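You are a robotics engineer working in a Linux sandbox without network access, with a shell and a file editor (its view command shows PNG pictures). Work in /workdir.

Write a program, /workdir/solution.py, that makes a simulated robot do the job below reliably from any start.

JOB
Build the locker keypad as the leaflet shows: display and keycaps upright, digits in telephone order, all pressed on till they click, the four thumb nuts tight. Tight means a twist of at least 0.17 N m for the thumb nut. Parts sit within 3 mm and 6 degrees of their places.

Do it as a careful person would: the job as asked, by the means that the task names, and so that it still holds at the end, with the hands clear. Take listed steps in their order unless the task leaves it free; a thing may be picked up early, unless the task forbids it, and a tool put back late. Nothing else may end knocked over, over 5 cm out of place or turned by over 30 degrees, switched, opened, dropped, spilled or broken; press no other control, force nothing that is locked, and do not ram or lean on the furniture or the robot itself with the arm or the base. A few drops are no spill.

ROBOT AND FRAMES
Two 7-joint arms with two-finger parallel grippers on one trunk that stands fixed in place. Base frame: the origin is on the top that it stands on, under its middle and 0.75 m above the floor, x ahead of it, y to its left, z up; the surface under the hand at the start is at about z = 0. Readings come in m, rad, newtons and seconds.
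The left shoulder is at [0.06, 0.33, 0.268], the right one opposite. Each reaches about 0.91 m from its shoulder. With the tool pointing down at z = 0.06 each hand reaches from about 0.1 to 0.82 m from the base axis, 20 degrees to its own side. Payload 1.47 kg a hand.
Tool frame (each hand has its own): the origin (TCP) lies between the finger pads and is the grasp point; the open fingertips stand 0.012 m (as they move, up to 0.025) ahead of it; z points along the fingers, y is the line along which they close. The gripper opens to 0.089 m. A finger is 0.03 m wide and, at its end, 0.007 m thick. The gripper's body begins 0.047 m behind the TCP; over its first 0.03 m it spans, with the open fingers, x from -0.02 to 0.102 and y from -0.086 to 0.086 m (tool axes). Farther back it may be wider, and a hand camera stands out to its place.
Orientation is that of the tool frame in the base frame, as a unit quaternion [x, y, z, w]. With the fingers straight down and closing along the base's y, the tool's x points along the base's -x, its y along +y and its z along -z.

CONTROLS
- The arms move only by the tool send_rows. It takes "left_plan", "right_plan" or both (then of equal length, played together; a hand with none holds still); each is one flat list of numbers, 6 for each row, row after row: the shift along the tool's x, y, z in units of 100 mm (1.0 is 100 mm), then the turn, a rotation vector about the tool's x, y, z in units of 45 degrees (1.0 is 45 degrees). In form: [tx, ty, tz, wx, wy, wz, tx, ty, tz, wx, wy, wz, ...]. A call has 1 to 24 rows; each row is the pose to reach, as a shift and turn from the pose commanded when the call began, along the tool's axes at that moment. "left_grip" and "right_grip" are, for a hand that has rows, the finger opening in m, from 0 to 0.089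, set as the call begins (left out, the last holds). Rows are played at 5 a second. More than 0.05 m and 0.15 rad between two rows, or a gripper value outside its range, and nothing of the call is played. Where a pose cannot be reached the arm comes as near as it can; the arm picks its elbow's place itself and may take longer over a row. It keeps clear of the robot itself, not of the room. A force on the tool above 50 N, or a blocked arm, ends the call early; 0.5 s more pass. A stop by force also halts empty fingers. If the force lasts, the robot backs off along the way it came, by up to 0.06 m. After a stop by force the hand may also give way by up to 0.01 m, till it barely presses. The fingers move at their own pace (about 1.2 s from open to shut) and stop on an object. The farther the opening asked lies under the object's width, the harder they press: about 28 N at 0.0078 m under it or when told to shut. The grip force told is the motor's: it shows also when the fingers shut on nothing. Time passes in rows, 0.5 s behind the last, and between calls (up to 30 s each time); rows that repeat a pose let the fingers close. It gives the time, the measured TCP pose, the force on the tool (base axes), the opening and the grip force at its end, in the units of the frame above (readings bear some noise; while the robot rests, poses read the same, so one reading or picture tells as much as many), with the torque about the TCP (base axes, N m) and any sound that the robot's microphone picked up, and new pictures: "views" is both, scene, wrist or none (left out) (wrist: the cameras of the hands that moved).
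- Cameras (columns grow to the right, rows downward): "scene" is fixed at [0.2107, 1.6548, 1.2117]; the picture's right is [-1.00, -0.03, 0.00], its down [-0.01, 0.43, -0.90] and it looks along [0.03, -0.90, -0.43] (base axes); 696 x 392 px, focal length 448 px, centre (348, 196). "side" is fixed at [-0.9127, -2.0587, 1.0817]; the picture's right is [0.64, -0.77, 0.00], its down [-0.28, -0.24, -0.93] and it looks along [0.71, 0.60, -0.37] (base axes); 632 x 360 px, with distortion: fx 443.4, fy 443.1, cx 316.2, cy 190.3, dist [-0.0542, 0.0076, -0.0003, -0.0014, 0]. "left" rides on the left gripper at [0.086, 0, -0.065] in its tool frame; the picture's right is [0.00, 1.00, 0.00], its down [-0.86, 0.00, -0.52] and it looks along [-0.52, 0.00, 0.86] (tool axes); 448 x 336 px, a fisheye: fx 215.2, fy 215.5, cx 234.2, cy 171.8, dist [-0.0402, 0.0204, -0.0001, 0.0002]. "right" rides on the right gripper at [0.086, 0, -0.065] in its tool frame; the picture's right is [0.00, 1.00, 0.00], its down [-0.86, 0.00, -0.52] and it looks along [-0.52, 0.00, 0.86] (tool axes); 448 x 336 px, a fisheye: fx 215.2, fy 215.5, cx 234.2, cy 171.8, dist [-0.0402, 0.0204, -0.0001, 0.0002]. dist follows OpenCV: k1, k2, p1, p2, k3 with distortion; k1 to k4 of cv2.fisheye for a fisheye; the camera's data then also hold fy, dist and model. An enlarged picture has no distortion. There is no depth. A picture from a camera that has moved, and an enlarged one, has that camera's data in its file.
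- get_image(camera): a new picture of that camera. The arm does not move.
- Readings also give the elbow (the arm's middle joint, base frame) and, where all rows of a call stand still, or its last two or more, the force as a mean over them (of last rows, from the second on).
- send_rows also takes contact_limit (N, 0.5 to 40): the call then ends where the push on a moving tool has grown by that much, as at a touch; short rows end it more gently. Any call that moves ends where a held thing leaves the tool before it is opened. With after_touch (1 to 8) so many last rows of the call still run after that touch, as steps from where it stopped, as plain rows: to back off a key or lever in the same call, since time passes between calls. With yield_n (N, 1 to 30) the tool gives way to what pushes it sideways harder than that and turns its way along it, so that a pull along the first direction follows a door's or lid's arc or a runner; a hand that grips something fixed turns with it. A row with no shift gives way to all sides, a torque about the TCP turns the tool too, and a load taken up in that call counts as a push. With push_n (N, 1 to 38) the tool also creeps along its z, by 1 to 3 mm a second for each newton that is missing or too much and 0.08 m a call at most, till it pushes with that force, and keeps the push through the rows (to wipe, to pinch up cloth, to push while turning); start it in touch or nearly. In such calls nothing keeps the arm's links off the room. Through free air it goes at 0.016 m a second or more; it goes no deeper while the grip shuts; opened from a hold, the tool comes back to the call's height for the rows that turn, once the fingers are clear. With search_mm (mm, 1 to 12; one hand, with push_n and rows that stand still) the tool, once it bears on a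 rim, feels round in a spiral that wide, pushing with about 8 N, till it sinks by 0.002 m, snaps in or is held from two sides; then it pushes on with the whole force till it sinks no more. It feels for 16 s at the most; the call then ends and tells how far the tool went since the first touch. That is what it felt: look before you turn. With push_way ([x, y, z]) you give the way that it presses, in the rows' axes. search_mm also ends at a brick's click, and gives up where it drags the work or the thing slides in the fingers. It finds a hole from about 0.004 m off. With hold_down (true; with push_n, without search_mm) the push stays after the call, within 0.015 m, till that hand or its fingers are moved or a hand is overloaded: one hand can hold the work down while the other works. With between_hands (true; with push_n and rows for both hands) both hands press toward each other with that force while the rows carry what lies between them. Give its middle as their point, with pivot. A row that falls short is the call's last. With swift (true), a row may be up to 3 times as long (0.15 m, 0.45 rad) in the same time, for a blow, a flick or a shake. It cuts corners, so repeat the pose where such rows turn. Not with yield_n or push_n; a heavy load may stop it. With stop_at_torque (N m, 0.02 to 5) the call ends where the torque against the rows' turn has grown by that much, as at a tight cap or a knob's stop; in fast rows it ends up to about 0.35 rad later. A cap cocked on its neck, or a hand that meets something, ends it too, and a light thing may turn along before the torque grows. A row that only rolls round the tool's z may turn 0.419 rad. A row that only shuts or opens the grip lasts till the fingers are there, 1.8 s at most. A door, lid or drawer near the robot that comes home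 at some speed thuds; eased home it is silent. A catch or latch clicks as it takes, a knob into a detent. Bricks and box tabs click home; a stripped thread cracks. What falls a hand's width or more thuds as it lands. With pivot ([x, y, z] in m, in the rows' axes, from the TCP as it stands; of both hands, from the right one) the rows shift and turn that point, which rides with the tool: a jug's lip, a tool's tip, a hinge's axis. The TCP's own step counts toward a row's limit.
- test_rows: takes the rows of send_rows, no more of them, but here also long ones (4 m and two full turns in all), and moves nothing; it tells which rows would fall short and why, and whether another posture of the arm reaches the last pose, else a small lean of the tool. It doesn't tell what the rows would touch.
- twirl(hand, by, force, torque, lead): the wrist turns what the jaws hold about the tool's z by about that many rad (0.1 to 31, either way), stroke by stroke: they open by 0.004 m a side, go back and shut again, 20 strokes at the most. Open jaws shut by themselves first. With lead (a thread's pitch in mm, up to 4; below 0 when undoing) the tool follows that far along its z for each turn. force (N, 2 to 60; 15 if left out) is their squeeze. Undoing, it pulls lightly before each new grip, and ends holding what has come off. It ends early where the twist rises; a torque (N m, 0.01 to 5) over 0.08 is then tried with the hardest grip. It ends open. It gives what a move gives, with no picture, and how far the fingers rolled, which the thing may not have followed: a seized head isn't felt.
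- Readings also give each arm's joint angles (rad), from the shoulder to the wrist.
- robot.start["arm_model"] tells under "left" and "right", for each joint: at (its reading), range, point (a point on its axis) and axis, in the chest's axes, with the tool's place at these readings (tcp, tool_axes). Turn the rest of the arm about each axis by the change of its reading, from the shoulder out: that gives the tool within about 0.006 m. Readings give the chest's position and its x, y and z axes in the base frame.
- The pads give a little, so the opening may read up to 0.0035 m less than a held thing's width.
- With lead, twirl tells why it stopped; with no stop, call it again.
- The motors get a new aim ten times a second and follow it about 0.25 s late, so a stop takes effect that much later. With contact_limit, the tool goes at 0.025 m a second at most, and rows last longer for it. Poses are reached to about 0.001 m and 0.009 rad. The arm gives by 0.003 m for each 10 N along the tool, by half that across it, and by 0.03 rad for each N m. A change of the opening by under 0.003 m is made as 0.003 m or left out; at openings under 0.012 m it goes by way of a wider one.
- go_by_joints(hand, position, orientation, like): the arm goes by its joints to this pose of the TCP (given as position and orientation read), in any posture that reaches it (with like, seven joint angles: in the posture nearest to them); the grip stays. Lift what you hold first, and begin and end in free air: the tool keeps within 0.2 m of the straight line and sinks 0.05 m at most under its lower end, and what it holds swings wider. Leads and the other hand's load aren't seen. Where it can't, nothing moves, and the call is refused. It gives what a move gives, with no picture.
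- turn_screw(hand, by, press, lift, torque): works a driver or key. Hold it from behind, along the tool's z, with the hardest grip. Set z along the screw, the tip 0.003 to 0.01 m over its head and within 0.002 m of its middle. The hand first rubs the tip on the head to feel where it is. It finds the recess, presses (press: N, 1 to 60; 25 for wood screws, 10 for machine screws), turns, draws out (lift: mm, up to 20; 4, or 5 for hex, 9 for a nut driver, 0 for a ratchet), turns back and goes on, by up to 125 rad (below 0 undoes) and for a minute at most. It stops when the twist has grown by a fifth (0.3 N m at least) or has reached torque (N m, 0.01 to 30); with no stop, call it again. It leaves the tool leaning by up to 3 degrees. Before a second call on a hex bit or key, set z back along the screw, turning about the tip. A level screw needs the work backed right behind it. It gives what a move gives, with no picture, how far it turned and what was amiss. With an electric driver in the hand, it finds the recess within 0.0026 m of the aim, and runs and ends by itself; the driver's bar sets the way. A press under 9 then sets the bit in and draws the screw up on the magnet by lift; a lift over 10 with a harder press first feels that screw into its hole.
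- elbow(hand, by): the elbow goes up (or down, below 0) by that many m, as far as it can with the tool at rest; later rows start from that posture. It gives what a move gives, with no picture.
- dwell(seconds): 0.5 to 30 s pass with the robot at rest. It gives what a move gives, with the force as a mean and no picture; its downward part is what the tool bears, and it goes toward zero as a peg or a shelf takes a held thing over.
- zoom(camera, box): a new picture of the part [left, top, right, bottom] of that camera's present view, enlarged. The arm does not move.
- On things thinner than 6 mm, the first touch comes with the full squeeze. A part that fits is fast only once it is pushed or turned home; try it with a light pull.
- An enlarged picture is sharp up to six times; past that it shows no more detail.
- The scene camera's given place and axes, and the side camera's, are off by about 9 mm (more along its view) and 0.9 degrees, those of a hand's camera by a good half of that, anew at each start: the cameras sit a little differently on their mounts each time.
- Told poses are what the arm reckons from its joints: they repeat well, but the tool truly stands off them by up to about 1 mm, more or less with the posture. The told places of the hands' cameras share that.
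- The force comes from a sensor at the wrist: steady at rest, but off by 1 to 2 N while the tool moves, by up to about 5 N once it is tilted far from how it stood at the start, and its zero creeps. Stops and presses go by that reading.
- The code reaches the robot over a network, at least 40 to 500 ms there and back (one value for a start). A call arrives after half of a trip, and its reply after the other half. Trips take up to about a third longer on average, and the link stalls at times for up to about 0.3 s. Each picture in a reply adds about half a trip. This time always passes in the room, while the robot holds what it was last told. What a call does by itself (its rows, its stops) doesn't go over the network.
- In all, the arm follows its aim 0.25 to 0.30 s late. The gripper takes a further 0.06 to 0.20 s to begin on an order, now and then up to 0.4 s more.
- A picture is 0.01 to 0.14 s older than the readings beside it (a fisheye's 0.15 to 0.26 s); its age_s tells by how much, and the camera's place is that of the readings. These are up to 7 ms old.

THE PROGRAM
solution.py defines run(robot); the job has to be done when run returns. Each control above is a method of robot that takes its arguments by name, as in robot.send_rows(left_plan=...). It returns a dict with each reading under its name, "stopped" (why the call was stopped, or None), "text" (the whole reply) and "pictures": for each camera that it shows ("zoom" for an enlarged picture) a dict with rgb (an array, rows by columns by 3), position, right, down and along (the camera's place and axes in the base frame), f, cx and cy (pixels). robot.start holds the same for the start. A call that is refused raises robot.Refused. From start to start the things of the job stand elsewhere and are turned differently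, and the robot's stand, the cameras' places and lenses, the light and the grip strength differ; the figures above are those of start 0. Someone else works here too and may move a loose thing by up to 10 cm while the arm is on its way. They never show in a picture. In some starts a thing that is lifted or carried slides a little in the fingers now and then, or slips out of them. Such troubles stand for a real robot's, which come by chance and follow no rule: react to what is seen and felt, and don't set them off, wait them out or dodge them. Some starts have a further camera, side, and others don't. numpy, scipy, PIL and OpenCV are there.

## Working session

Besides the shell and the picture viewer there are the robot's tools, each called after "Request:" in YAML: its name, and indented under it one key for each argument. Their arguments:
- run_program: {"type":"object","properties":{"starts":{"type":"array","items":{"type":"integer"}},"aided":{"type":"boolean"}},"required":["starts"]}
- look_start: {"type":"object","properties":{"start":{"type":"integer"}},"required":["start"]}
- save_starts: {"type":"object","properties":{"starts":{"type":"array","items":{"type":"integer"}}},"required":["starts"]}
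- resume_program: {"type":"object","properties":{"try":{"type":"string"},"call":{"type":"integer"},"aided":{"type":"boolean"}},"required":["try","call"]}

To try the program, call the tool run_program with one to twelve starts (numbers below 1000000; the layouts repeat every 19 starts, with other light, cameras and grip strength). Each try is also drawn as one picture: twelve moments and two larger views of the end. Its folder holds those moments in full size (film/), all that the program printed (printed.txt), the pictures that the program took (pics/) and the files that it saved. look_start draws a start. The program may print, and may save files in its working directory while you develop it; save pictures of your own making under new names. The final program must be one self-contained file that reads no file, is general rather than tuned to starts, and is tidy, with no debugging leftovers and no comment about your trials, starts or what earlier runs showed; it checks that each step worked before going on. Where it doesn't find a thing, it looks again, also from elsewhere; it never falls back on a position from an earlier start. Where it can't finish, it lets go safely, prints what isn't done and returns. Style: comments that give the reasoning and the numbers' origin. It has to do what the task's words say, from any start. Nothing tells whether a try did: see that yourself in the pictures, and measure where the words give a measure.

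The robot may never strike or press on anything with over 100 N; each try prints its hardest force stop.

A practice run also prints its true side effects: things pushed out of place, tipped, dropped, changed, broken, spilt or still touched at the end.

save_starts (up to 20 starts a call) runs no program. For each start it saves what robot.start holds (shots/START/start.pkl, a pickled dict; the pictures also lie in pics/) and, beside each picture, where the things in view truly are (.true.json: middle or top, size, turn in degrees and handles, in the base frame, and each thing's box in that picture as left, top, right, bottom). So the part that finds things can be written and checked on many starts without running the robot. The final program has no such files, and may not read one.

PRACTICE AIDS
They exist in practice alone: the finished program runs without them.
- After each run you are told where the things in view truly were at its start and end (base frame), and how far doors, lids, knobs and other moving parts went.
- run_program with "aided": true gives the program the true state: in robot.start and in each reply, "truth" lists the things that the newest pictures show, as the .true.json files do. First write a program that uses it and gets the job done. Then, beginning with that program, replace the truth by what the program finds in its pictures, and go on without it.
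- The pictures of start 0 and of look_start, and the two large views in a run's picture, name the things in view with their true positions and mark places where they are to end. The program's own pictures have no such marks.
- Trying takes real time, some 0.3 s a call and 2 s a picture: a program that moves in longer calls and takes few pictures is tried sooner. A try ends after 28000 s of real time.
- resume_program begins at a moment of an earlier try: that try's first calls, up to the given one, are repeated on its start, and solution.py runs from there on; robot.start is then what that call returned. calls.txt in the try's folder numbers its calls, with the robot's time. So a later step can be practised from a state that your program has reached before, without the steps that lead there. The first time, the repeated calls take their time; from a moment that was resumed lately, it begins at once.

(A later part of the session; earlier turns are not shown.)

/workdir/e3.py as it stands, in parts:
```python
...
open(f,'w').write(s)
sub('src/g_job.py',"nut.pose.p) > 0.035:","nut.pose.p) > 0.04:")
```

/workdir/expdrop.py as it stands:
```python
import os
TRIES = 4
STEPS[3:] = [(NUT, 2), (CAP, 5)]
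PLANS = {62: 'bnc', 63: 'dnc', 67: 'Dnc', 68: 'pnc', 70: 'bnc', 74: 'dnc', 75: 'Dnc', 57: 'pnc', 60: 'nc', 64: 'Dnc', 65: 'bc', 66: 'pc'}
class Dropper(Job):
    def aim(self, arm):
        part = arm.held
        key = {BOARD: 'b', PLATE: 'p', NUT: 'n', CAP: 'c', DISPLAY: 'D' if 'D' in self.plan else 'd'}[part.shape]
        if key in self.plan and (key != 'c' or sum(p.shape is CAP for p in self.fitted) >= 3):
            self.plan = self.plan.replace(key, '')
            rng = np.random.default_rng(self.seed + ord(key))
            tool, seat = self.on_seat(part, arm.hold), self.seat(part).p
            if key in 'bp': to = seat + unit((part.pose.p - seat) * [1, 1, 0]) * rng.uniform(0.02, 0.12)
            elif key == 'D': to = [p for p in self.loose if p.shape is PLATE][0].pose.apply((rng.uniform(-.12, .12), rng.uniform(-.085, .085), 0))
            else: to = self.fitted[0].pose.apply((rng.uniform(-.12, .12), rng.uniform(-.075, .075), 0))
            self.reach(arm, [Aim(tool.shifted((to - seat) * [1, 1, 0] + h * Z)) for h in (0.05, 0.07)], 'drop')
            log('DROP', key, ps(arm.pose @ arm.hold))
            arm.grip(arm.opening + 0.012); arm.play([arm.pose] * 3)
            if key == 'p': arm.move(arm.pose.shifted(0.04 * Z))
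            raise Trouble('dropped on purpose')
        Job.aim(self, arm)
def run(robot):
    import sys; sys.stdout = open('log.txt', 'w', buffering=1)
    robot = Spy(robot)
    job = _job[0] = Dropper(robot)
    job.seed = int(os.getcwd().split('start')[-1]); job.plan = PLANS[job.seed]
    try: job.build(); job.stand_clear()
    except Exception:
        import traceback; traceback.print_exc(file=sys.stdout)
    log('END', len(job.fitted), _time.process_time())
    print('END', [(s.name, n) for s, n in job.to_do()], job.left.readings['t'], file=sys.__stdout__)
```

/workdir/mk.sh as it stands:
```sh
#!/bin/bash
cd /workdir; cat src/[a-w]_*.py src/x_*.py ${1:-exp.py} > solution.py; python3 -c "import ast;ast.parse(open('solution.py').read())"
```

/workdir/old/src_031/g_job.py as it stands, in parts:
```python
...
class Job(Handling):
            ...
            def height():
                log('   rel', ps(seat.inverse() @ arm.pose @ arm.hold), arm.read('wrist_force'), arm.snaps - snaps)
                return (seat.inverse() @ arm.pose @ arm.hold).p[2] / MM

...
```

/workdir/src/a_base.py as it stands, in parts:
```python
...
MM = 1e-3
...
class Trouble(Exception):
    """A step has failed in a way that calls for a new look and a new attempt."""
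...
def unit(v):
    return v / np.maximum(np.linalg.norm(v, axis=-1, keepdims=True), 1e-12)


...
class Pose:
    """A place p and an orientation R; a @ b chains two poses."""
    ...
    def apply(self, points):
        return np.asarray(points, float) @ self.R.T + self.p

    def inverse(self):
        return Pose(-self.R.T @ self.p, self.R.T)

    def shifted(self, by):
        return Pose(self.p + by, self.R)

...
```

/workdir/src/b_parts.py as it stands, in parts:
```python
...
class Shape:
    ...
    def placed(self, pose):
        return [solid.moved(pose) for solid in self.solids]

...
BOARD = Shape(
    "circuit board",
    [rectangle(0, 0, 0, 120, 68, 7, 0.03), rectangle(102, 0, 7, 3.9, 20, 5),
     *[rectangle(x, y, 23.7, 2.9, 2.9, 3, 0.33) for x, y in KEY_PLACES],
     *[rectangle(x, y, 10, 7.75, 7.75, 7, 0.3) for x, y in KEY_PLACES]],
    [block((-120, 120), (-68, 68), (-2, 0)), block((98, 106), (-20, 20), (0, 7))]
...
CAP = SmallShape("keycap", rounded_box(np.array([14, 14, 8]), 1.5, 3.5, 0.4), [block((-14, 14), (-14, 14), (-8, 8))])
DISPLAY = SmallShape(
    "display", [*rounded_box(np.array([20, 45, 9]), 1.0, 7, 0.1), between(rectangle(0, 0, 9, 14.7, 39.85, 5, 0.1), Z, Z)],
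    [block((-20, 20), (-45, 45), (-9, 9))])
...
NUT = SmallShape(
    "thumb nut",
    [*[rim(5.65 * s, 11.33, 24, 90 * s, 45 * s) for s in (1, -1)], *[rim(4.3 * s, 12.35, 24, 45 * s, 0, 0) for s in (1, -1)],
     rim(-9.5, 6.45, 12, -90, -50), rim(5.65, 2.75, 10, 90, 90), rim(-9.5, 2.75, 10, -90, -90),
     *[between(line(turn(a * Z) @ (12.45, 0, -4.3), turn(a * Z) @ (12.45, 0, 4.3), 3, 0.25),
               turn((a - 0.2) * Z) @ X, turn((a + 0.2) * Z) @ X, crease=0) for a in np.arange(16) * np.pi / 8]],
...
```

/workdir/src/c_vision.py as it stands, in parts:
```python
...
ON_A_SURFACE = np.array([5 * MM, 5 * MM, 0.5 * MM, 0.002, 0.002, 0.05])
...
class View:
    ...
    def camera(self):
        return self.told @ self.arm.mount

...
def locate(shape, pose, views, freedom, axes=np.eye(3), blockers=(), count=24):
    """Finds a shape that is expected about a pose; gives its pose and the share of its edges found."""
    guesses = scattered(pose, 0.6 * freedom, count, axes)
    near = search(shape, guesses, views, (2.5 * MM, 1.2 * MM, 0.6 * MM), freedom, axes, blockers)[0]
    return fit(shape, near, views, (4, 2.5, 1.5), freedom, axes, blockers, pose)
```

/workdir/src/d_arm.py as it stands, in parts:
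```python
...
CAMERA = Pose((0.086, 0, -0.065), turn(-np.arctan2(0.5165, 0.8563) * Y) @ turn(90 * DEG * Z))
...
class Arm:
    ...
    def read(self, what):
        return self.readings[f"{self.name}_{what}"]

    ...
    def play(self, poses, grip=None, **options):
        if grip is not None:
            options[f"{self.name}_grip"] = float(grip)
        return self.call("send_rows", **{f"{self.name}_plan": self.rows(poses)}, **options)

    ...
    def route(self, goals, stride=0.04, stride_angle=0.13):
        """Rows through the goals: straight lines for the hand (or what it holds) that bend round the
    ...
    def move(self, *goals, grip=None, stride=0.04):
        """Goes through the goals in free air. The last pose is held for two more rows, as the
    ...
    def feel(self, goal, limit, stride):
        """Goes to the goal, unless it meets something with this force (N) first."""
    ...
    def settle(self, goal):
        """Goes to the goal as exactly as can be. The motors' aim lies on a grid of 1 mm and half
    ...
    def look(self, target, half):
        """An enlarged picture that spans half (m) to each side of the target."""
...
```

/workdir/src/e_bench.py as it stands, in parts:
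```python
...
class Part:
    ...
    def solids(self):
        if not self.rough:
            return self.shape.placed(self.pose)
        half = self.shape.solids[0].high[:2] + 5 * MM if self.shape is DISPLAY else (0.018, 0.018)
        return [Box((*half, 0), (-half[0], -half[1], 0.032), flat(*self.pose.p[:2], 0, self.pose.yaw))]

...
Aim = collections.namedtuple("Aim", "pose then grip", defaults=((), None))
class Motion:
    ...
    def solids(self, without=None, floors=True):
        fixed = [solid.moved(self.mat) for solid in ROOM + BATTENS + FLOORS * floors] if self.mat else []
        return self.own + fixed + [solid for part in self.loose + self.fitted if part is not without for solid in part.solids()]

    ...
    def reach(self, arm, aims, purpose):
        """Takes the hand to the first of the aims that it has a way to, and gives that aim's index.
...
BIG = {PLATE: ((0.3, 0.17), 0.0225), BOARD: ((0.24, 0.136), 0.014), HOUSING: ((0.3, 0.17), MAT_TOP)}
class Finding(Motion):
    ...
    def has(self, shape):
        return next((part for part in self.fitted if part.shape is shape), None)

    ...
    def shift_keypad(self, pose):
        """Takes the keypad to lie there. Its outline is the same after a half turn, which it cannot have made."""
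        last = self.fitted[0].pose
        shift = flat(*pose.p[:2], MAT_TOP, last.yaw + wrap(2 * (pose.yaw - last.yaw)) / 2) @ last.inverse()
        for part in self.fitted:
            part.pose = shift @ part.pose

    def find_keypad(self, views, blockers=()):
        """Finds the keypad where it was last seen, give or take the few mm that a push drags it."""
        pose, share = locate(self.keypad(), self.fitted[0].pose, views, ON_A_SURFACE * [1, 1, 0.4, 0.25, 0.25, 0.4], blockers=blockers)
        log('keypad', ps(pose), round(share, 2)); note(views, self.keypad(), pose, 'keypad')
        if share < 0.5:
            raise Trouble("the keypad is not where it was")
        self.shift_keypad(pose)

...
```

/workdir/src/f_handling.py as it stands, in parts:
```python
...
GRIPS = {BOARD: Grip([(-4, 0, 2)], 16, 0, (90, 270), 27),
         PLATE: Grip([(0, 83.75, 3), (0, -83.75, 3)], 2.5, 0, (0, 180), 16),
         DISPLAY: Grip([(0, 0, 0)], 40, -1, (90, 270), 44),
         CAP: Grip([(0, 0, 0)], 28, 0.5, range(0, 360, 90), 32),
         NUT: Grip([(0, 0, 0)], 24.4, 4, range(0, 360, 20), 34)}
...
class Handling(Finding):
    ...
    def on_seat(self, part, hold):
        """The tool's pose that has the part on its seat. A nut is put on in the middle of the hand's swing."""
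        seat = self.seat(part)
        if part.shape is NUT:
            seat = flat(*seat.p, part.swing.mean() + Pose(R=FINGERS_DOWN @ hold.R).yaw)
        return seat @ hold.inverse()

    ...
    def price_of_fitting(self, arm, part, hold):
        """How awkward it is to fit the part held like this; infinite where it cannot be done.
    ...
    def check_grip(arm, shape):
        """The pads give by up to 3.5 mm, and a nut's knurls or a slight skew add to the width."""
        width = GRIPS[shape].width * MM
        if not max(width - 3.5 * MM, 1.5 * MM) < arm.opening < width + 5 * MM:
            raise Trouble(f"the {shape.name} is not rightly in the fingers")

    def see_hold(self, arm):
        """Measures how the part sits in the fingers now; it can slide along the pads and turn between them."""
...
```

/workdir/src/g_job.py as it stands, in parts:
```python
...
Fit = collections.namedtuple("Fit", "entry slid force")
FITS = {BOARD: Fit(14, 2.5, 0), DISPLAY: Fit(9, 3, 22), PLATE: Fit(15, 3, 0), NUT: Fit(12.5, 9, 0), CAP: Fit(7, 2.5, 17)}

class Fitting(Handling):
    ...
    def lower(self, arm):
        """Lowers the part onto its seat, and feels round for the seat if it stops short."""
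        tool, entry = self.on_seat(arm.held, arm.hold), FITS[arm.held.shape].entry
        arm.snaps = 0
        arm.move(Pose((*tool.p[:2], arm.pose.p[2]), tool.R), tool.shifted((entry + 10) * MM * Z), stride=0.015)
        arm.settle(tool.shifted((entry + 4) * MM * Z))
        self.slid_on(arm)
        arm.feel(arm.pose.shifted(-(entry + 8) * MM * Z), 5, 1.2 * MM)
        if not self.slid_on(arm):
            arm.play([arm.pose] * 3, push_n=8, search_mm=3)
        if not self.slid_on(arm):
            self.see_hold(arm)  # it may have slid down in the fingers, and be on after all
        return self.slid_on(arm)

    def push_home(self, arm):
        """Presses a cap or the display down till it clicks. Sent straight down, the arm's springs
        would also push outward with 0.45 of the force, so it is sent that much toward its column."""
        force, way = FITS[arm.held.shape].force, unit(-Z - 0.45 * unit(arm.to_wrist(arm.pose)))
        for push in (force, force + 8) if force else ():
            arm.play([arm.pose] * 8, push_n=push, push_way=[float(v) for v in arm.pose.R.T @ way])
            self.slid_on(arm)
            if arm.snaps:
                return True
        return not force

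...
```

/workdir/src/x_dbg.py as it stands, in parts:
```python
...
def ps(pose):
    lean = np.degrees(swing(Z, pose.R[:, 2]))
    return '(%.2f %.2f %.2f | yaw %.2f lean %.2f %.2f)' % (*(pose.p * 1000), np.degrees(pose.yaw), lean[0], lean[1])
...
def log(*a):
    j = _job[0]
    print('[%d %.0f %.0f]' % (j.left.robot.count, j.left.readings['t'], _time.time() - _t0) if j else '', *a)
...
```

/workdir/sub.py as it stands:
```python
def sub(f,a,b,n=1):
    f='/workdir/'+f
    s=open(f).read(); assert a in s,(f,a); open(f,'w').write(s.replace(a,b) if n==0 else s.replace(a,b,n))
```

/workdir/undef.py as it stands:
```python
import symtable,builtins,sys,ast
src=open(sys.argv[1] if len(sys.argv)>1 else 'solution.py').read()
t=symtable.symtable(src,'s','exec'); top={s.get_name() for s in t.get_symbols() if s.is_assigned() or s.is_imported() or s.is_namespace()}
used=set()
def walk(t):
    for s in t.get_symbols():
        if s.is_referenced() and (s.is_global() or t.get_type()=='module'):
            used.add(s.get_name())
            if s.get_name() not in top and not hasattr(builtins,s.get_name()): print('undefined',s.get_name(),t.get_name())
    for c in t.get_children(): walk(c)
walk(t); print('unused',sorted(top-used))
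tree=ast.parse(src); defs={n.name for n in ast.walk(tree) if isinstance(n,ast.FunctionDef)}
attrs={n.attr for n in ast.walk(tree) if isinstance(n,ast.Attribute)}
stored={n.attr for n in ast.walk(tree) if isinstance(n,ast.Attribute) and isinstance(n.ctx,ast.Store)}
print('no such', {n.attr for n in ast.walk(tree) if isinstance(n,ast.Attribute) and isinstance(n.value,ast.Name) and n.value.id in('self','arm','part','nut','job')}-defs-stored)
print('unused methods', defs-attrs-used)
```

```bash
cd /workdir; cp -r src old/src_037; cat > e5.py <<'E'
from sub import sub
f='src/g_job.py'
s=open(f).read()
a=s.index('    def aim(self, arm):'); b=s.index('    def push_home(self, arm):')
s=s[:a]+'''    def see_seat(self, arm):
        """Measures the seat with the camera of the hand that holds the part near it."""
        part = arm.held
        seat, held = self.seat(part).p, part.shape.placed(arm.pose @ arm.hold)
        below = np.r_[arm.pose.apply(CAMERA.p)[:2], seat[2]]
        views = [arm.look((seat + self.fitted[0].pose.p + 2 * below) / 4, 0.14)]
        if part.shape not in BIG:
            views.append(arm.look((3 * seat + below) / 4, 0.06))
        self.find_keypad(views, held)
        if part.shape in (CAP, DISPLAY):
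            # The board and the plate each have a millimetre of play.
            board = self.has(BOARD)
            blockers = held + [solid for other in self.fitted if other is not board for solid in other.solids()]
            pose, share = locate(BOARD, board.pose, views[1:], ON_A_SURFACE * [0.3, 0.3, 0.2, 0.2, 0.2, 0.1], blockers=blockers)
            log('   board', ps(board.pose.inverse() @ pose), round(share, 2))
            if share > 0.7:
                board.pose = pose

    def aim(self, arm):
        """Holds the part above its seat, a big one a little aside so that the housing shows,
        and measures both the seat and the part in the hand with the same camera."""
        part, big = arm.held, arm.held.shape in BIG
        tool, seat = self.on_seat(part, arm.hold), self.seat(part).p
        aside = unit((seat - tool.apply(CAMERA.p)) * [1, 1, 0]) * 0.05 * big
        self.reach(arm, [Aim(tool.shifted(aside + (0.05 if big else 0.036) * Z), [tool])], f"the {part.shape.name}'s seat")
        self.see_hold(arm)
        self.see_seat(arm)

    def well_held(self, arm):
        """Whether the part can be fitted as it is held. The opening reads a flat-sided part's width
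        to 0.3 mm; more means that it sits askew between the pads and would go on turned."""
        shape = arm.held.shape
        askew = shape in (CAP, DISPLAY) and arm.opening > (GRIPS[shape].width + 0.55) * MM
        return not askew and self.price_of_fitting(arm, arm.held, arm.hold) < np.inf

    def insert(self, arm):
        """Brings the held part home; gives False if it is not, or no longer, held fit for that."""
        part = arm.held
        for _ in range(3):
            if self.well_held(arm):
                self.aim(arm)
            if not self.well_held(arm):
                return False
            slid_on = self.lower(arm)
            if slid_on and self.push_home(arm):
                self.follow(arm)
                part.pose = self.on_seat(part, arm.hold) @ arm.hold
                self.check_grip(arm, part.shape)
                return True
            log('AGAIN')
            arm.play(arm.route([arm.pose.shifted(0.035 * Z)], 0.005))
            if slid_on:  # no click: it sits askew between the pads and bears on one edge
                return False
        raise Trouble(f"the {part.shape.name} would not go home")

    def off_seat(self, arm):
        return (arm.pose @ arm.hold).p - self.seat(arm.held).p

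    def slid_on(self, arm):
        """Whether the held part is down on its seat, by the hand's height."""
        log('   rel', ps((self.on_seat(arm.held, arm.hold) @ arm.hold).inverse() @ arm.pose @ arm.hold), arm.read('wrist_force'), arm.snaps)
        return self.off_seat(arm)[2] < FITS[arm.held.shape].slid * MM

    def follow(self, arm):
        """Takes the seat to be where the part has gone in: feeling for it drags the keypad by a few mm."""
        self.shift_keypad(self.fitted[0].pose.shifted(self.off_seat(arm)))

    def lower(self, arm):
        """Lowers the part onto its seat, and feels round for the seat if it stops short."""
        shape, tool = arm.held.shape, self.on_seat(arm.held, arm.hold)
        entry, arm.snaps = FITS[shape].entry, 0
        arm.move(Pose((*tool.p[:2], arm.pose.p[2]), tool.R), tool.shifted((entry + 10) * MM * Z), stride=0.015)
        arm.settle(tool.shifted((entry + 4) * MM * Z))
        log('   pre', self.slid_on(arm))
        arm.feel(arm.pose.shifted(-(entry + 8) * MM * Z), 5, 1.2 * MM)
        if self.slid_on(arm):
            return True
        arm.play([arm.pose] * 3, push_n=8, search_mm=3)
        if shape is NUT or not self.slid_on(arm):
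            self.see_hold(arm)  # it may have slid in the fingers
        if shape is NUT and self.slid_on(arm):
            # No click tells a nut on its stud from one that has come down beside it.
            self.follow(arm)
            self.see_seat(arm)
            log('   beside?', self.off_seat(arm) * 1000)
            return np.linalg.norm(self.off_seat(arm)[:2]) < 2.5 * MM
        return self.slid_on(arm)

'''+s[b:]
s=s.replace('''            self.slid_on(arm)
            if arm.snaps''','''            log('   pushed', self.slid_on(arm))
            if arm.snaps''')
s=s.replace('NUT: Fit(12.5, 9, 0)','NUT: Fit(12.5, 8, 0)')
open(f,'w').write(s)
s=open('expdrop.py').read()
s=s.replace('TRIES = 4\nSTEPS[3:] = [(NUT, 2), (CAP, 5)]\n','')
import re
s=re.sub(r'PLANS = .*','PLANS = {81: "nc", 86: "nc", 89: "nc", 94: "pc"}',s).replace('PLANS[job.seed]','PLANS.get(job.seed, "")')
open('expdrop.py','w').write(s)
E
python3 e5.py; ./mk.sh expdrop.py; python3 undef.py; python3 -c "
for s in range(76,100): print(s,s%19,end=' | ')"
```

```text
unused ['UNDERLINE', 'load', 'restore', 'run', 'save']
no such set()
unused methods {'P', 'restore', '__matmul__', 'g', 'run', 'batches', 'tries', '__getattr__', 'Q', 'save', 'merit', 'to_go'}
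76 0 | 77 1 | 78 2 | 79 3 | 80 4 | 81 5 | 82 6 | 83 7 | 84 8 | 85 9 | 86 10 | 87 11 | 88 12 | 89 13 | 90 14 | 91 15 | 92 16 | 93 17 | 94 18 | 95 0 | 96 1 | 97 2 | 98 3 | 99 4 | 
```

Request:
run_program:
  starts: [76,79,81,82,83,84,85,86,87,89,93,94]

```text
start 76: the program ran to its end; ended at 2322 s after 1373 calls; force stops 0; side effects: none; picture: runs/038_start76/film.png
truly, at the start (base frame, m): grey keypad housing middle [0.331, -0.008, 0.032], turned 83.0 degrees; green circuit board middle [0.36, -0.21, 0.025], turned -90.0 degrees; front plate middle [0.37, 0.215, 0.035], turned -90.0 degrees; display middle [0.541, 0.369, 0.021], turned -131.0 degrees; thumb nut middle [0.183, 0.449, 0.008], turned 80.0 degrees; thumb nut middle [0.258, 0.369, 0.02], turned 10.0 degrees; thumb nut middle [0.344, 0.328, 0.02], turned 161.0 degrees; thumb nut middle [0.333, 0.429, 0.02], turned -45.0 degrees; one keycap middle [0.373, -0.412, 0.02], turned -75.0 degrees; two keycap middle [0.229, -0.49, 0.014], turned 40.0 degrees; three keycap middle [0.539, -0.465, 0.02], turned -111.0 degrees; four keycap middle [0.188, -0.181, 0.015], turned -85.0 degrees; five keycap middle [0.534, -0.397, 0.02], turned -163.0 degrees; six keycap middle [0.311, -0.443, 0.02], turned -4.0 degrees; seven keycap middle [0.21, -0.435, 0.02], turned 119.0 degrees; eight keycap middle [0.544, -0.311, 0.02], turned 40.0 degrees
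truly, at the end (base frame, m): grey keypad housing middle [0.321, -0.002, 0.032], turned 83.0 degrees; green circuit board middle [0.329, -0.003, 0.037], turned 82.0 degrees; front plate middle [0.33, -0.003, 0.053], turned 83.0 degrees; display middle [0.236, 0.01, 0.035], turned 83.0 degrees; thumb nut middle [0.473, 0.045, 0.048], turned 117.0 degrees; thumb nut middle [0.457, -0.085, 0.048], turned 72.0 degrees; thumb nut middle [0.185, -0.051, 0.048], turned 132.0 degrees; thumb nut middle [0.202, 0.08, 0.048], turned 165.0 degrees; one keycap middle [0.284, -0.041, 0.051], turned 83.0 degrees; three keycap middle [0.451, -0.289, 0.02], turned -30.0 degrees; four keycap middle [0.327, -0.047, 0.051], turned 82.0 degrees; five keycap middle [0.333, -0.003, 0.051], turned 81.0 degrees; six keycap middle [0.339, 0.041, 0.051], turned 82.0 degrees; seven keycap middle [0.371, -0.052, 0.051], turned 83.0 degrees; eight keycap middle [0.452, -0.411, 0.02], turned 31.0 degrees; nine keycap middle [0.451, 0.389, 0.02], turned 90.0 degrees
END [('keycap', 3)] 2322.4

start 79: the program ran to its end; ended at 1864 s after 1032 calls; force stops 0; side effects: none; picture: runs/038_start79/film.png
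truly, at the start (base frame, m): grey keypad housing middle [0.37, 0.08, 0.032], turned -90.0 degrees; green circuit board middle [0.36, -0.11, 0.025], turned -90.0 degrees; front plate middle [0.37, 0.315, 0.035], turned -90.0 degrees; display middle [0.396, 0.536, 0.02], turned 63.0 degrees; thumb nut middle [0.176, 0.303, 0.008], turned -88.0 degrees; thumb nut middle [0.228, 0.461, 0.02], turned -152.0 degrees; thumb nut middle [0.179, 0.251, 0.008], turned -43.0 degrees; thumb nut middle [0.268, 0.512, 0.02], turned -156.0 degrees; one keycap middle [0.517, -0.301, 0.02], turned 34.0 degrees; two keycap middle [0.296, -0.357, 0.02], turned -76.0 degrees; three keycap middle [0.411, -0.27, 0.02], turned 112.0 degrees; four keycap middle [0.206, -0.279, 0.02], turned 83.0 degrees; five keycap middle [0.489, -0.381, 0.015], turned -1.0 degrees; six keycap middle [0.263, -0.299, 0.02], turned -34.0 degrees; seven keycap middle [0.328, -0.225, 0.02], turned -87.0 degrees; eight keycap middle [0.559, -0.208, 0.02], turned 123.0 degrees
truly, at the end (base frame, m): grey keypad housing middle [0.37, 0.08, 0.032], turned -90.0 degrees; green circuit board middle [0.362, 0.079, 0.037], turned -90.0 degrees; front plate middle [0.363, 0.079, 0.053], turned -90.0 degrees; display middle [0.456, 0.079, 0.035], turned -90.0 degrees; thumb nut middle [0.226, 0.013, 0.048], turned 161.0 degrees; thumb nut middle [0.5, 0.014, 0.048], turned 65.0 degrees; thumb nut middle [0.225, 0.145, 0.048], turned 85.0 degrees; thumb nut middle [0.499, 0.146, 0.048], turned -33.0 degrees; one keycap middle [0.402, 0.123, 0.051], turned -90.0 degrees; two keycap middle [0.402, 0.079, 0.051], turned -89.0 degrees; three keycap middle [0.402, 0.035, 0.051], turned -90.0 degrees; four keycap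 middle [0.358, 0.123, 0.051], turned -90.0 degrees; five keycap middle [0.358, 0.079, 0.051], turned -90.0 degrees; six keycap middle [0.358, 0.035, 0.051], turned -90.0 degrees; seven keycap middle [0.314, 0.123, 0.051], turned -90.0 degrees; eight keycap middle [0.37, -0.071, 0.02], turned -120.0 degrees
END [('keycap', 1)] 1864.2

start 81: the program ran to its end; ended at 3298 s after 1552 calls; force stops 0; side effects: none; picture: runs/038_start81/film.png
truly, at the start (base frame, m): grey keypad housing middle [0.37, 0.08, 0.032], turned -90.0 degrees; green circuit board middle [0.36, -0.11, 0.025], turned -90.0 degrees; front plate middle [0.37, 0.315, 0.035], turned -90.0 degrees; display middle [0.488, 0.436, 0.021], turned -5.0 degrees; thumb nut middle [0.168, 0.499, 0.008], turned -119.0 degrees; thumb nut middle [0.326, 0.494, 0.02], turned 82.0 degrees; thumb nut middle [0.177, 0.255, 0.012], turned 88.0 degrees; thumb nut middle [0.169, 0.427, 0.008], turned -38.0 degrees; one keycap middle [0.397, -0.335, 0.02], turned 124.0 degrees; two keycap middle [0.311, -0.384, 0.014], turned -173.0 degrees; three keycap middle [0.558, -0.353, 0.02], turned 71.0 degrees; four keycap middle [0.249, -0.215, 0.02], turned -145.0 degrees; five keycap middle [0.489, -0.327, 0.02], turned 0.0 degrees; six keycap middle [0.179, 0.048, 0.008], turned 24.0 degrees; seven keycap middle [0.168, -0.22, 0.008], turned 173.0 degrees; eight keycap middle [0.524, -0.232, 0.02], turned -29.0 degrees
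truly, at the end (base frame, m): grey keypad housing middle [0.363, 0.082, 0.032], turned -91.0 degrees; green circuit board middle [0.355, 0.082, 0.037], turned -91.0 degrees; front plate middle [0.355, 0.081, 0.053], turned -91.0 degrees; display middle [0.449, 0.081, 0.035], turned -91.0 degrees; thumb nut middle [0.491, 0.014, 0.048], turned 70.0 degrees; thumb nut middle [0.217, 0.018, 0.048], turned 61.0 degrees; thumb nut middle [0.219, 0.15, 0.048], turned 172.0 degrees; thumb nut middle [0.493, 0.146, 0.048], turned 143.0 degrees; one keycap middle [0.395, 0.126, 0.051], turned -91.0 degrees; two keycap middle [0.395, 0.082, 0.051], turned -90.0 degrees; three keycap middle [0.558, -0.353, 0.02], turned 71.0 degrees; four keycap middle [0.372, -0.09, 0.02], turned -90.0 degrees; five keycap middle [0.433, -0.17, 0.02], turned -90.0 degrees; six keycap middle [0.179, 0.048, 0.008], turned 24.0 degrees; seven keycap middle [0.168, -0.22, 0.008], turned 173.0 degrees; eight keycap middle [0.524, -0.232, 0.02], turned -29.0 degrees
END [('keycap', 9)] 3297.9

start 82: the program ran to its end; ended at 1759 s after 821 calls; force stops 0; side effects: none; picture: runs/038_start82/film.png
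truly, at the start (base frame, m): grey keypad housing middle [0.37, -0.07, 0.032], turned -90.0 degrees; green circuit board middle [0.36, -0.26, 0.025], turned -90.0 degrees; front plate middle [0.37, 0.165, 0.035], turned -90.0 degrees; display middle [0.354, 0.342, 0.021], turned -101.0 degrees; thumb nut middle [0.171, 0.215, 0.008], turned -17.0 degrees; thumb nut middle [0.235, 0.346, 0.02], turned -57.0 degrees; thumb nut middle [0.19, 0.272, 0.01], turned -20.0 degrees; one keycap middle [0.523, -0.467, 0.02], turned -173.0 degrees; two keycap middle [0.185, -0.491, 0.014], turned -170.0 degrees; three keycap middle [0.517, -0.397, 0.02], turned -37.0 degrees; four keycap middle [0.345, -0.472, 0.02], turned -26.0 degrees; five keycap middle [0.552, -0.54, 0.008], turned -176.0 degrees; six keycap middle [0.28, -0.507, 0.02], turned 175.0 degrees; seven keycap middle [0.202, -0.262, 0.02], turned -26.0 degrees; eight keycap middle [0.419, -0.393, 0.02], turned -73.0 degrees; nine keycap middle [0.402, -0.465, 0.02], turned -19.0 degrees
truly, at the end (base frame, m): grey keypad housing middle [0.365, -0.066, 0.032], turned -89.0 degrees; green circuit board middle [0.356, -0.067, 0.037], turned -89.0 degrees; front plate middle [0.357, -0.066, 0.053], turned -89.0 degrees; display middle [0.45, -0.065, 0.035], turned -89.0 degrees; thumb nut middle [0.221, -0.135, 0.048], turned -84.0 degrees; thumb nut middle [0.493, 0.002, 0.048], turned 11.0 degrees; thumb nut middle [0.219, -0.003, 0.048], turned 131.0 degrees; one keycap middle [0.396, -0.022, 0.051], turned -89.0 degrees; two keycap middle [0.396, -0.066, 0.051], turned -89.0 degrees; three keycap middle [0.397, -0.11, 0.051], turned -89.0 degrees; four keycap middle [0.352, -0.023, 0.051], turned -89.0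 degrees; five keycap middle [0.352, -0.067, 0.051], turned -89.0 degrees; six keycap middle [0.353, -0.111, 0.051], turned -89.0 degrees; seven keycap middle [0.308, -0.024, 0.051], turned -89.0 degrees; eight keycap middle [0.308, -0.068, 0.051], turned -89.0 degrees; nine keycap middle [0.309, -0.112, 0.051], turned -89.0 degrees
END [] 1758.4

start 83: the program ran to its end; ended at 1459 s after 799 calls; force stops 0; side effects: none; picture: runs/038_start83/film.png
truly, at the start (base frame, m): grey keypad housing middle [0.37, -0.02, 0.032], turned -90.0 degrees; green circuit board middle [0.36, -0.21, 0.025], turned -90.0 degrees; front plate middle [0.37, 0.215, 0.035], turned -90.0 degrees; display middle [0.404, 0.376, 0.021], turned 80.0 degrees; thumb nut middle [0.301, 0.403, 0.02], turned -160.0 degrees; thumb nut middle [0.322, 0.349, 0.02], turned 109.0 degrees; thumb nut middle [0.162, 0.221, 0.008], turned -110.0 degrees; thumb nut middle [0.175, 0.354, 0.008], turned -17.0 degrees; one keycap middle [0.489, -0.361, 0.02], turned -79.0 degrees; two keycap middle [0.179, -0.377, 0.008], turned 95.0 degrees; three keycap middle [0.422, -0.489, 0.008], turned 154.0 degrees; four keycap middle [0.207, -0.44, 0.02], turned -169.0 degrees; five keycap middle [0.414, -0.325, 0.02], turned -113.0 degrees; six keycap middle [0.307, -0.335, 0.02], turned 162.0 degrees; seven keycap middle [0.207, -0.32, 0.02], turned -127.0 degrees; eight keycap middle [0.566, -0.325, 0.02], turned -151.0 degrees
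truly, at the end (base frame, m): grey keypad housing middle [0.369, -0.019, 0.032], turned -90.0 degrees; green circuit board middle [0.361, -0.02, 0.037], turned -90.0 degrees; front plate middle [0.361, -0.02, 0.053], turned -90.0 degrees; display middle [0.455, -0.019, 0.035], turned -90.0 degrees; thumb nut middle [0.498, -0.085, 0.048], turned 92.0 degrees; thumb nut middle [0.498, 0.047, 0.048], turned -119.0 degrees; thumb nut middle [0.224, -0.086, 0.048], turned -23.0 degrees; thumb nut middle [0.224, 0.046, 0.048], turned -82.0 degrees; one keycap middle [0.4, 0.024, 0.051], turned -90.0 degrees; two keycap middle [0.401, -0.02, 0.051], turned -89.0 degrees; three keycap middle [0.401, -0.064, 0.051], turned -90.0 degrees; four keycap middle [0.356, 0.024, 0.051], turned -90.0 degrees; five keycap middle [0.357, -0.02, 0.051], turned -90.0 degrees; six keycap middle [0.357, -0.064, 0.051], turned -90.0 degrees; seven keycap middle [0.312, 0.024, 0.051], turned -89.0 degrees; eight keycap middle [0.313, -0.02, 0.051], turned -90.0 degrees
END [] 1459.0

start 84: the program ran to its end; ended at 628 s after 305 calls; force stops 0; side effects: none; picture: runs/038_start84/film.png
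truly, at the start (base frame, m): grey keypad housing middle [0.345, 0.215, 0.032], turned 94.0 degrees; green circuit board middle [0.36, -0.01, 0.025], turned -90.0 degrees; front plate middle [0.37, 0.415, 0.035], turned -90.0 degrees; display middle [0.402, 0.582, 0.021], turned -152.0 degrees; thumb nut middle [0.167, 0.55, 0.008], turned -5.0 degrees; thumb nut middle [0.173, 0.477, 0.008], turned -44.0 degrees; thumb nut middle [0.259, 0.534, 0.02], turned -19.0 degrees; thumb nut middle [0.249, 0.61, 0.02], turned -144.0 degrees; one keycap middle [0.396, -0.184, 0.02], turned -85.0 degrees; two keycap middle [0.196, -0.286, 0.008], turned 7.0 degrees; three keycap middle [0.464, -0.125, 0.02], turned -87.0 degrees; four keycap middle [0.318, -0.179, 0.02], turned -64.0 degrees; five keycap middle [0.54, -0.153, 0.02], turned -166.0 degrees; six keycap middle [0.32, -0.113, 0.02], turned 166.0 degrees; seven keycap middle [0.18, -0.133, 0.008], turned -107.0 degrees; eight keycap middle [0.529, -0.087, 0.02], turned 136.0 degrees
truly, at the end (base frame, m): grey keypad housing middle [0.317, 0.202, 0.032], turned 97.0 degrees; green circuit board middle [0.325, 0.203, 0.037], turned 97.0 degrees; front plate middle [0.374, 0.411, 0.032], turned -88.0 degrees; display middle [0.232, 0.192, 0.035], turned 97.0 degrees; thumb nut middle [0.151, 0.547, 0.008], turned -38.0 degrees; thumb nut middle [0.154, 0.473, 0.008], turned -74.0 degrees; thumb nut middle [0.224, 0.52, 0.02], turned -17.0 degrees; thumb nut middle [0.211, 0.595, 0.02], turned -142.0 degrees; one keycap middle [0.389, -0.193, 0.02], turned -83.0 degrees; two keycap middle [0.195, -0.3, 0.008], turned -1.0 degrees; three keycap middle [0.454, -0.131, 0.02], turned -85.0 degrees; four keycap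 middle [0.31, -0.191, 0.02], turned -62.0 degrees; five keycap middle [0.531, -0.156, 0.02], turned -163.0 degrees; six keycap middle [0.31, -0.125, 0.02], turned 168.0 degrees; seven keycap middle [0.173, -0.136, 0.008], turned -102.0 degrees; eight keycap middle [0.518, -0.09, 0.02], turned 138.0 degrees
END [('front plate', 1), ('thumb nut', 4), ('keycap', 12)] 628.2

start 85: the program ran to its end; ended at 2016 s after 1126 calls; force stops 0; side effects: none; picture: runs/038_start85/film.png
truly, at the start (base frame, m): grey keypad housing middle [0.37, 0.08, 0.032], turned -90.0 degrees; green circuit board middle [0.36, -0.11, 0.025], turned -90.0 degrees; front plate middle [0.37, 0.315, 0.035], turned -90.0 degrees; display middle [0.516, 0.478, 0.021], turned -119.0 degrees; thumb nut middle [0.166, 0.224, 0.008], turned 170.0 degrees; thumb nut middle [0.181, 0.271, 0.008], turned -88.0 degrees; thumb nut middle [0.27, 0.523, 0.02], turned -82.0 degrees; thumb nut middle [0.19, 0.501, 0.012], turned -64.0 degrees; one keycap middle [0.542, -0.382, 0.014], turned 90.0 degrees; two keycap middle [0.174, -0.367, 0.008], turned 108.0 degrees; three keycap middle [0.557, -0.173, 0.02], turned -114.0 degrees; four keycap middle [0.256, -0.382, 0.016], turned -111.0 degrees; five keycap middle [0.47, -0.285, 0.02], turned 76.0 degrees; six keycap middle [0.165, 0.025, 0.008], turned -173.0 degrees; seven keycap middle [0.206, -0.231, 0.02], turned 160.0 degrees; eight keycap middle [0.55, -0.313, 0.02], turned -41.0 degrees
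truly, at the end (base frame, m): grey keypad housing middle [0.367, 0.079, 0.032], turned -90.0 degrees; green circuit board middle [0.359, 0.079, 0.037], turned -90.0 degrees; front plate middle [0.36, 0.079, 0.053], turned -90.0 degrees; display middle [0.453, 0.079, 0.035], turned -89.0 degrees; thumb nut middle [0.222, 0.144, 0.048], turned 166.0 degrees; thumb nut middle [0.223, 0.012, 0.048], turned 171.0 degrees; thumb nut middle [0.496, 0.146, 0.048], turned 42.0 degrees; thumb nut middle [0.497, 0.014, 0.048], turned -140.0 degrees; one keycap middle [0.398, 0.123, 0.051], turned -90.0 degrees; two keycap middle [0.399, 0.079, 0.051], turned -89.0 degrees; three keycap middle [0.399, 0.035, 0.051], turned -90.0 degrees; four keycap middle [0.354, 0.123, 0.051], turned -90.0 degrees; five keycap middle [0.355, 0.079, 0.051], turned -90.0 degrees; six keycap middle [0.372, -0.07, 0.02], turned -150.0 degrees; seven keycap middle [0.31, 0.122, 0.051], turned -90.0 degrees; eight keycap middle [0.311, 0.078, 0.051], turned -90.0 degrees
END [('keycap', 1)] 2015.8

start 86: the program ran to its end; ended at 1675 s after 854 calls; force stops 0; side effects: none; picture: runs/038_start86/film.png
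truly, at the start (base frame, m): grey keypad housing middle [0.37, -0.02, 0.032], turned -90.0 degrees; green circuit board middle [0.36, -0.21, 0.025], turned -90.0 degrees; front plate middle [0.37, 0.215, 0.035], turned -90.0 degrees; display middle [0.501, 0.362, 0.021], turned 52.0 degrees; thumb nut middle [0.215, 0.392, 0.02], turned 80.0 degrees; thumb nut middle [0.172, 0.181, 0.008], turned -127.0 degrees; thumb nut middle [0.337, 0.443, 0.008], turned 0.0 degrees; thumb nut middle [0.287, 0.402, 0.02], turned 43.0 degrees; one keycap middle [0.429, -0.448, 0.02], turned 23.0 degrees; two keycap middle [0.309, -0.387, 0.02], turned -20.0 degrees; three keycap middle [0.356, -0.487, 0.008], turned -5.0 degrees; four keycap middle [0.305, -0.482, 0.014], turned 1.0 degrees; five keycap middle [0.514, -0.391, 0.02], turned 30.0 degrees; six keycap middle [0.231, -0.336, 0.02], turned 78.0 degrees; seven keycap middle [0.294, -0.323, 0.02], turned -169.0 degrees; eight keycap middle [0.523, -0.31, 0.02], turned -76.0 degrees
truly, at the end (base frame, m): grey keypad housing middle [0.37, -0.018, 0.032], turned -90.0 degrees; green circuit board middle [0.362, -0.018, 0.037], turned -90.0 degrees; front plate middle [0.362, -0.018, 0.053], turned -90.0 degrees; display middle [0.456, -0.018, 0.035], turned -90.0 degrees; thumb nut middle [0.499, -0.084, 0.048], turned -94.0 degrees; thumb nut middle [0.224, 0.047, 0.048], turned -157.0 degrees; thumb nut middle [0.453, -0.031, 0.052], turned 162.0 degrees; thumb nut middle [0.498, 0.048, 0.048], turned -24.0 degrees; one keycap middle [0.429, -0.448, 0.02], turned 23.0 degrees; two keycap middle [0.309, -0.387, 0.02], turned -20.0 degrees; three keycap middle [0.356, -0.487, 0.008], turned -5.0 degrees; four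 keycap middle [0.305, -0.482, 0.014], turned 1.0 degrees; five keycap middle [0.514, -0.391, 0.02], turned 30.0 degrees; six keycap middle [0.231, -0.336, 0.02], turned 78.0 degrees; seven keycap middle [0.294, -0.323, 0.02], turned -169.0 degrees; eight keycap middle [0.523, -0.31, 0.02], turned -76.0 degrees
END [('thumb nut', 1), ('keycap', 12)] 1675.2

start 87: the program ran to its end; ended at 1566 s after 767 calls; force stops 0; side effects: none; picture: runs/038_start87/film.png
truly, at the start (base frame, m): grey keypad housing middle [0.37, 0.08, 0.032], turned -90.0 degrees; green circuit board middle [0.36, -0.11, 0.025], turned -90.0 degrees; front plate middle [0.37, 0.315, 0.035], turned -90.0 degrees; display middle [0.521, 0.477, 0.021], turned 21.0 degrees; thumb nut middle [0.157, 0.525, 0.008], turned 94.0 degrees; thumb nut middle [0.21, 0.431, 0.02], turned -153.0 degrees; thumb nut middle [0.296, 0.546, 0.008], turned 144.0 degrees; thumb nut middle [0.325, 0.449, 0.02], turned 116.0 degrees; one keycap middle [0.557, -0.281, 0.02], turned 25.0 degrees; two keycap middle [0.184, -0.208, 0.015], turned -137.0 degrees; three keycap middle [0.509, -0.173, 0.02], turned -177.0 degrees; four keycap middle [0.205, -0.274, 0.02], turned -157.0 degrees; five keycap middle [0.5, -0.365, 0.02], turned -172.0 degrees; six keycap middle [0.257, -0.326, 0.02], turned -80.0 degrees; seven keycap middle [0.321, -0.305, 0.02], turned -144.0 degrees; eight keycap middle [0.403, -0.39, 0.008], turned 117.0 degrees
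truly, at the end (base frame, m): grey keypad housing middle [0.369, 0.081, 0.032], turned -90.0 degrees; green circuit board middle [0.36, 0.08, 0.037], turned -90.0 degrees; front plate middle [0.36, 0.08, 0.053], turned -90.0 degrees; display middle [0.454, 0.08, 0.035], turned -90.0 degrees; thumb nut middle [0.223, 0.015, 0.048], turned -77.0 degrees; thumb nut middle [0.224, 0.147, 0.048], turned 87.0 degrees; thumb nut middle [0.497, 0.014, 0.048], turned 81.0 degrees; thumb nut middle [0.498, 0.146, 0.048], turned -126.0 degrees; one keycap middle [0.4, 0.124, 0.051], turned -90.0 degrees; two keycap middle [0.4, 0.08, 0.051], turned -90.0 degrees; three keycap middle [0.4, 0.036, 0.051], turned -90.0 degrees; four keycap middle [0.356, 0.124, 0.051], turned -90.0 degrees; five keycap middle [0.356, 0.08, 0.051], turned -90.0 degrees; six keycap middle [0.356, 0.036, 0.051], turned -90.0 degrees; seven keycap middle [0.312, 0.124, 0.051], turned -90.0 degrees; eight keycap middle [0.312, 0.08, 0.051], turned -90.0 degrees
END [] 1565.8

start 89: the program ran to its end; ended at 3089 s after 1836 calls; force stops 0; side effects: none; picture: runs/038_start89/film.png
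truly, at the start (base frame, m): grey keypad housing middle [0.37, -0.02, 0.032], turned -90.0 degrees; green circuit board middle [0.36, -0.21, 0.025], turned -90.0 degrees; front plate middle [0.37, 0.215, 0.035], turned -90.0 degrees; display middle [0.441, 0.422, 0.021], turned 89.0 degrees; thumb nut middle [0.233, 0.445, 0.008], turned 129.0 degrees; thumb nut middle [0.162, 0.41, 0.008], turned 21.0 degrees; thumb nut middle [0.282, 0.344, 0.02], turned 177.0 degrees; thumb nut middle [0.172, 0.157, 0.008], turned 48.0 degrees; one keycap middle [0.38, -0.339, 0.02], turned -30.0 degrees; two keycap middle [0.179, -0.387, 0.008], turned -69.0 degrees; three keycap middle [0.384, -0.432, 0.02], turned -135.0 degrees; four keycap middle [0.272, -0.443, 0.02], turned 107.0 degrees; five keycap middle [0.452, -0.406, 0.02], turned -166.0 degrees; six keycap middle [0.242, -0.375, 0.02], turned -92.0 degrees; seven keycap middle [0.169, -0.124, 0.008], turned 11.0 degrees; eight keycap middle [0.518, -0.484, 0.014], turned 85.0 degrees
truly, at the end (base frame, m): grey keypad housing middle [0.369, -0.019, 0.032], turned -90.0 degrees; green circuit board middle [0.361, -0.02, 0.037], turned -90.0 degrees; front plate middle [0.361, -0.019, 0.053], turned -90.0 degrees; display middle [0.455, -0.02, 0.035], turned -90.0 degrees; thumb nut middle [0.498, 0.047, 0.048], turned 68.0 degrees; thumb nut middle [0.224, 0.047, 0.048], turned 28.0 degrees; thumb nut middle [0.224, -0.085, 0.048], turned -121.0 degrees; thumb nut middle [0.498, -0.085, 0.048], turned 100.0 degrees; one keycap middle [0.401, 0.024, 0.051], turned -90.0 degrees; two keycap middle [0.401, -0.02, 0.051], turned -90.0 degrees; three keycap middle [0.401, -0.064, 0.051], turned -90.0 degrees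; four keycap middle [0.357, 0.024, 0.051], turned -90.0 degrees; five keycap middle [0.357, -0.02, 0.051], turned -90.0 degrees; six keycap middle [0.357, -0.064, 0.051], turned -90.0 degrees; seven keycap middle [0.411, 0.21, 0.02], turned -60.0 degrees; eight keycap middle [0.313, -0.02, 0.051], turned -90.0 degrees
END [('keycap', 1)] 3089.0

start 93: the program ran to its end; ended at 1545 s after 772 calls; force stops 0; side effects: none; picture: runs/038_start93/film.png
truly, at the start (base frame, m): grey keypad housing middle [0.37, 0.08, 0.032], turned -90.0 degrees; green circuit board middle [0.36, -0.11, 0.025], turned -90.0 degrees; front plate middle [0.37, 0.315, 0.035], turned -90.0 degrees; display middle [0.425, 0.54, 0.019], turned 109.0 degrees; thumb nut middle [0.278, 0.545, 0.008], turned -40.0 degrees; thumb nut middle [0.206, 0.488, 0.02], turned -175.0 degrees; thumb nut middle [0.323, 0.486, 0.02], turned 135.0 degrees; thumb nut middle [0.207, 0.433, 0.02], turned 61.0 degrees; one keycap middle [0.545, -0.331, 0.02], turned -59.0 degrees; two keycap middle [0.19, -0.311, 0.015], turned -1.0 degrees; three keycap middle [0.377, -0.3, 0.02], turned -115.0 degrees; four keycap middle [0.179, -0.147, 0.008], turned 93.0 degrees; five keycap middle [0.536, -0.17, 0.02], turned 74.0 degrees; six keycap middle [0.18, -0.073, 0.014], turned -108.0 degrees; seven keycap middle [0.31, -0.266, 0.02], turned -136.0 degrees; eight keycap middle [0.478, -0.341, 0.02], turned 69.0 degrees
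truly, at the end (base frame, m): grey keypad housing middle [0.367, 0.079, 0.032], turned -90.0 degrees; green circuit board middle [0.359, 0.078, 0.037], turned -90.0 degrees; front plate middle [0.358, 0.079, 0.053], turned -90.0 degrees; display middle [0.453, 0.079, 0.035], turned -90.0 degrees; thumb nut middle [0.496, 0.014, 0.048], turned -105.0 degrees; thumb nut middle [0.222, 0.012, 0.048], turned -172.0 degrees; thumb nut middle [0.495, 0.146, 0.048], turned -143.0 degrees; thumb nut middle [0.221, 0.144, 0.048], turned -57.0 degrees; one keycap middle [0.399, 0.122, 0.051], turned -90.0 degrees; two keycap middle [0.399, 0.078, 0.051], turned -90.0 degrees; three keycap middle [0.399, 0.034, 0.051], turned -90.0 degrees; four keycap middle [0.355, 0.122, 0.051], turned -90.0 degrees; five keycap middle [0.355, 0.078, 0.051], turned -90.0 degrees; six keycap middle [0.355, 0.034, 0.051], turned -90.0 degrees; seven keycap middle [0.311, 0.122, 0.051], turned -89.0 degrees; eight keycap middle [0.311, 0.078, 0.051], turned -90.0 degrees
END [] 1545.1

start 94: the program ran to its end; ended at 2332 s after 1257 calls; force stops 2, the hardest at 52 N; side effects: none; picture: runs/038_start94/film.png
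truly, at the start (base frame, m): grey keypad housing middle [0.37, 0.18, 0.032], turned -90.0 degrees; green circuit board middle [0.36, -0.01, 0.025], turned -90.0 degrees; front plate middle [0.37, 0.415, 0.035], turned -90.0 degrees; display middle [0.566, 0.593, 0.021], turned -73.0 degrees; thumb nut middle [0.164, 0.614, 0.008], turned 103.0 degrees; thumb nut middle [0.187, 0.485, 0.008], turned -85.0 degrees; thumb nut middle [0.237, 0.584, 0.02], turned -76.0 degrees; thumb nut middle [0.187, 0.397, 0.008], turned -113.0 degrees; one keycap middle [0.462, -0.288, 0.014], turned -110.0 degrees; two keycap middle [0.344, -0.125, 0.02], turned 58.0 degrees; three keycap middle [0.552, -0.113, 0.02], turned 19.0 degrees; four keycap middle [0.255, -0.175, 0.02], turned 36.0 degrees; five keycap middle [0.515, -0.196, 0.02], turned 67.0 degrees; six keycap middle [0.337, -0.256, 0.02], turned -64.0 degrees; seven keycap middle [0.179, -0.177, 0.008], turned 102.0 degrees; eight keycap middle [0.351, -0.181, 0.02], turned 41.0 degrees
truly, at the end (base frame, m): grey keypad housing middle [0.367, 0.173, 0.032], turned -90.0 degrees; green circuit board middle [0.36, 0.173, 0.037], turned -90.0 degrees; front plate middle [0.359, 0.174, 0.053], turned -90.0 degrees; display middle [0.454, 0.173, 0.035], turned -90.0 degrees; thumb nut middle [0.222, 0.107, 0.048], turned 55.0 degrees; thumb nut middle [0.222, 0.239, 0.048], turned 26.0 degrees; thumb nut middle [0.496, 0.24, 0.048], turned 59.0 degrees; thumb nut middle [0.496, 0.108, 0.048], turned 109.0 degrees; one keycap middle [0.399, 0.217, 0.051], turned -90.0 degrees; two keycap middle [0.4, 0.173, 0.051], turned -90.0 degrees; three keycap middle [0.552, -0.113, 0.02], turned 19.0 degrees; four keycap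 middle [0.355, 0.217, 0.051], turned -90.0 degrees; five keycap middle [0.312, 0.009, 0.02], turned -91.0 degrees; six keycap middle [0.356, 0.129, 0.051], turned -90.0 degrees; seven keycap middle [0.432, -0.169, 0.02], turned -90.0 degrees; eight keycap middle [0.312, 0.173, 0.051], turned -90.0 degrees
END [('keycap', 5)] 2331.7
```

```bash
cd /workdir; cat > lg.sh <<'E'
#!/bin/bash
# lg.sh run pattern [from_call [to_call]]
sed 's/np.float64//g' runs/$1/log.txt | grep '^\[' | awk -v a=${3:-0} -v b=${4:-99999} '{n=substr($1,2)+0; if(n>=a&&n<=b) print}' | grep -E "$2" | awk '{k=$0; sub(/^\[[^]]*\]/,"",k); if(k!=p) print; p=k}' | sed -E 's/^\[([0-9]+) ([0-9]+) [0-9]+\]/[\1]/' | cut -c1-${W:-150}
E
chmod +x lg.sh; for s in 76 79 84 85 89; do echo "=== $s"; W=170 ./lg.sh 038_start$s 'TROUBLE|DROP|HEARD'; done
```

```text
=== 76
[718] TROUBLE the keypad is not where it was 
[1028] TROUBLE the keycap could not be gripped so that it fits 
[1241] HEARD pop
[1368] TROUBLE the keycap could not be gripped so that it fits 
=== 79
[71] TROUBLE the circuit board is not where it was 
[809] TROUBLE the keypad is not where it was 
[944] TROUBLE the keycap is not where it was 
=== 84
[139] TROUBLE the front plate is not rightly in the fingers 
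[173] TROUBLE the front plate is not where it was 
=== 85
[315] TROUBLE the left arm has no way to grip the thumb nut 
[781] TROUBLE the keycap is not where it was 
[884] TROUBLE the keypad is not where it was 
[1025] TROUBLE the keycap is not where it was 
=== 89
[78] TROUBLE the circuit board is not rightly in the fingers 
[215] DROP n (402.05 -2.37 99.85 | yaw 142.34 lean -0.18 -0.10)
[217] TROUBLE dropped on purpose 
[270] TROUBLE the thumb nut is not where it was 
[319] TROUBLE the right arm was stopped in row 7 (right hand): the held thing left the tool; the commanded pose is now the measured one 
[370] TROUBLE the thumb nut is not where it was 
[740] DROP c (261.93 12.65 99.54 | yaw -0.00 lean -0.24 0.01)
[742] TROUBLE dropped on purpose 
[1186] TROUBLE the keypad is not where it was 
[1502] TROUBLE the keycap could not be gripped so that it fits 
```

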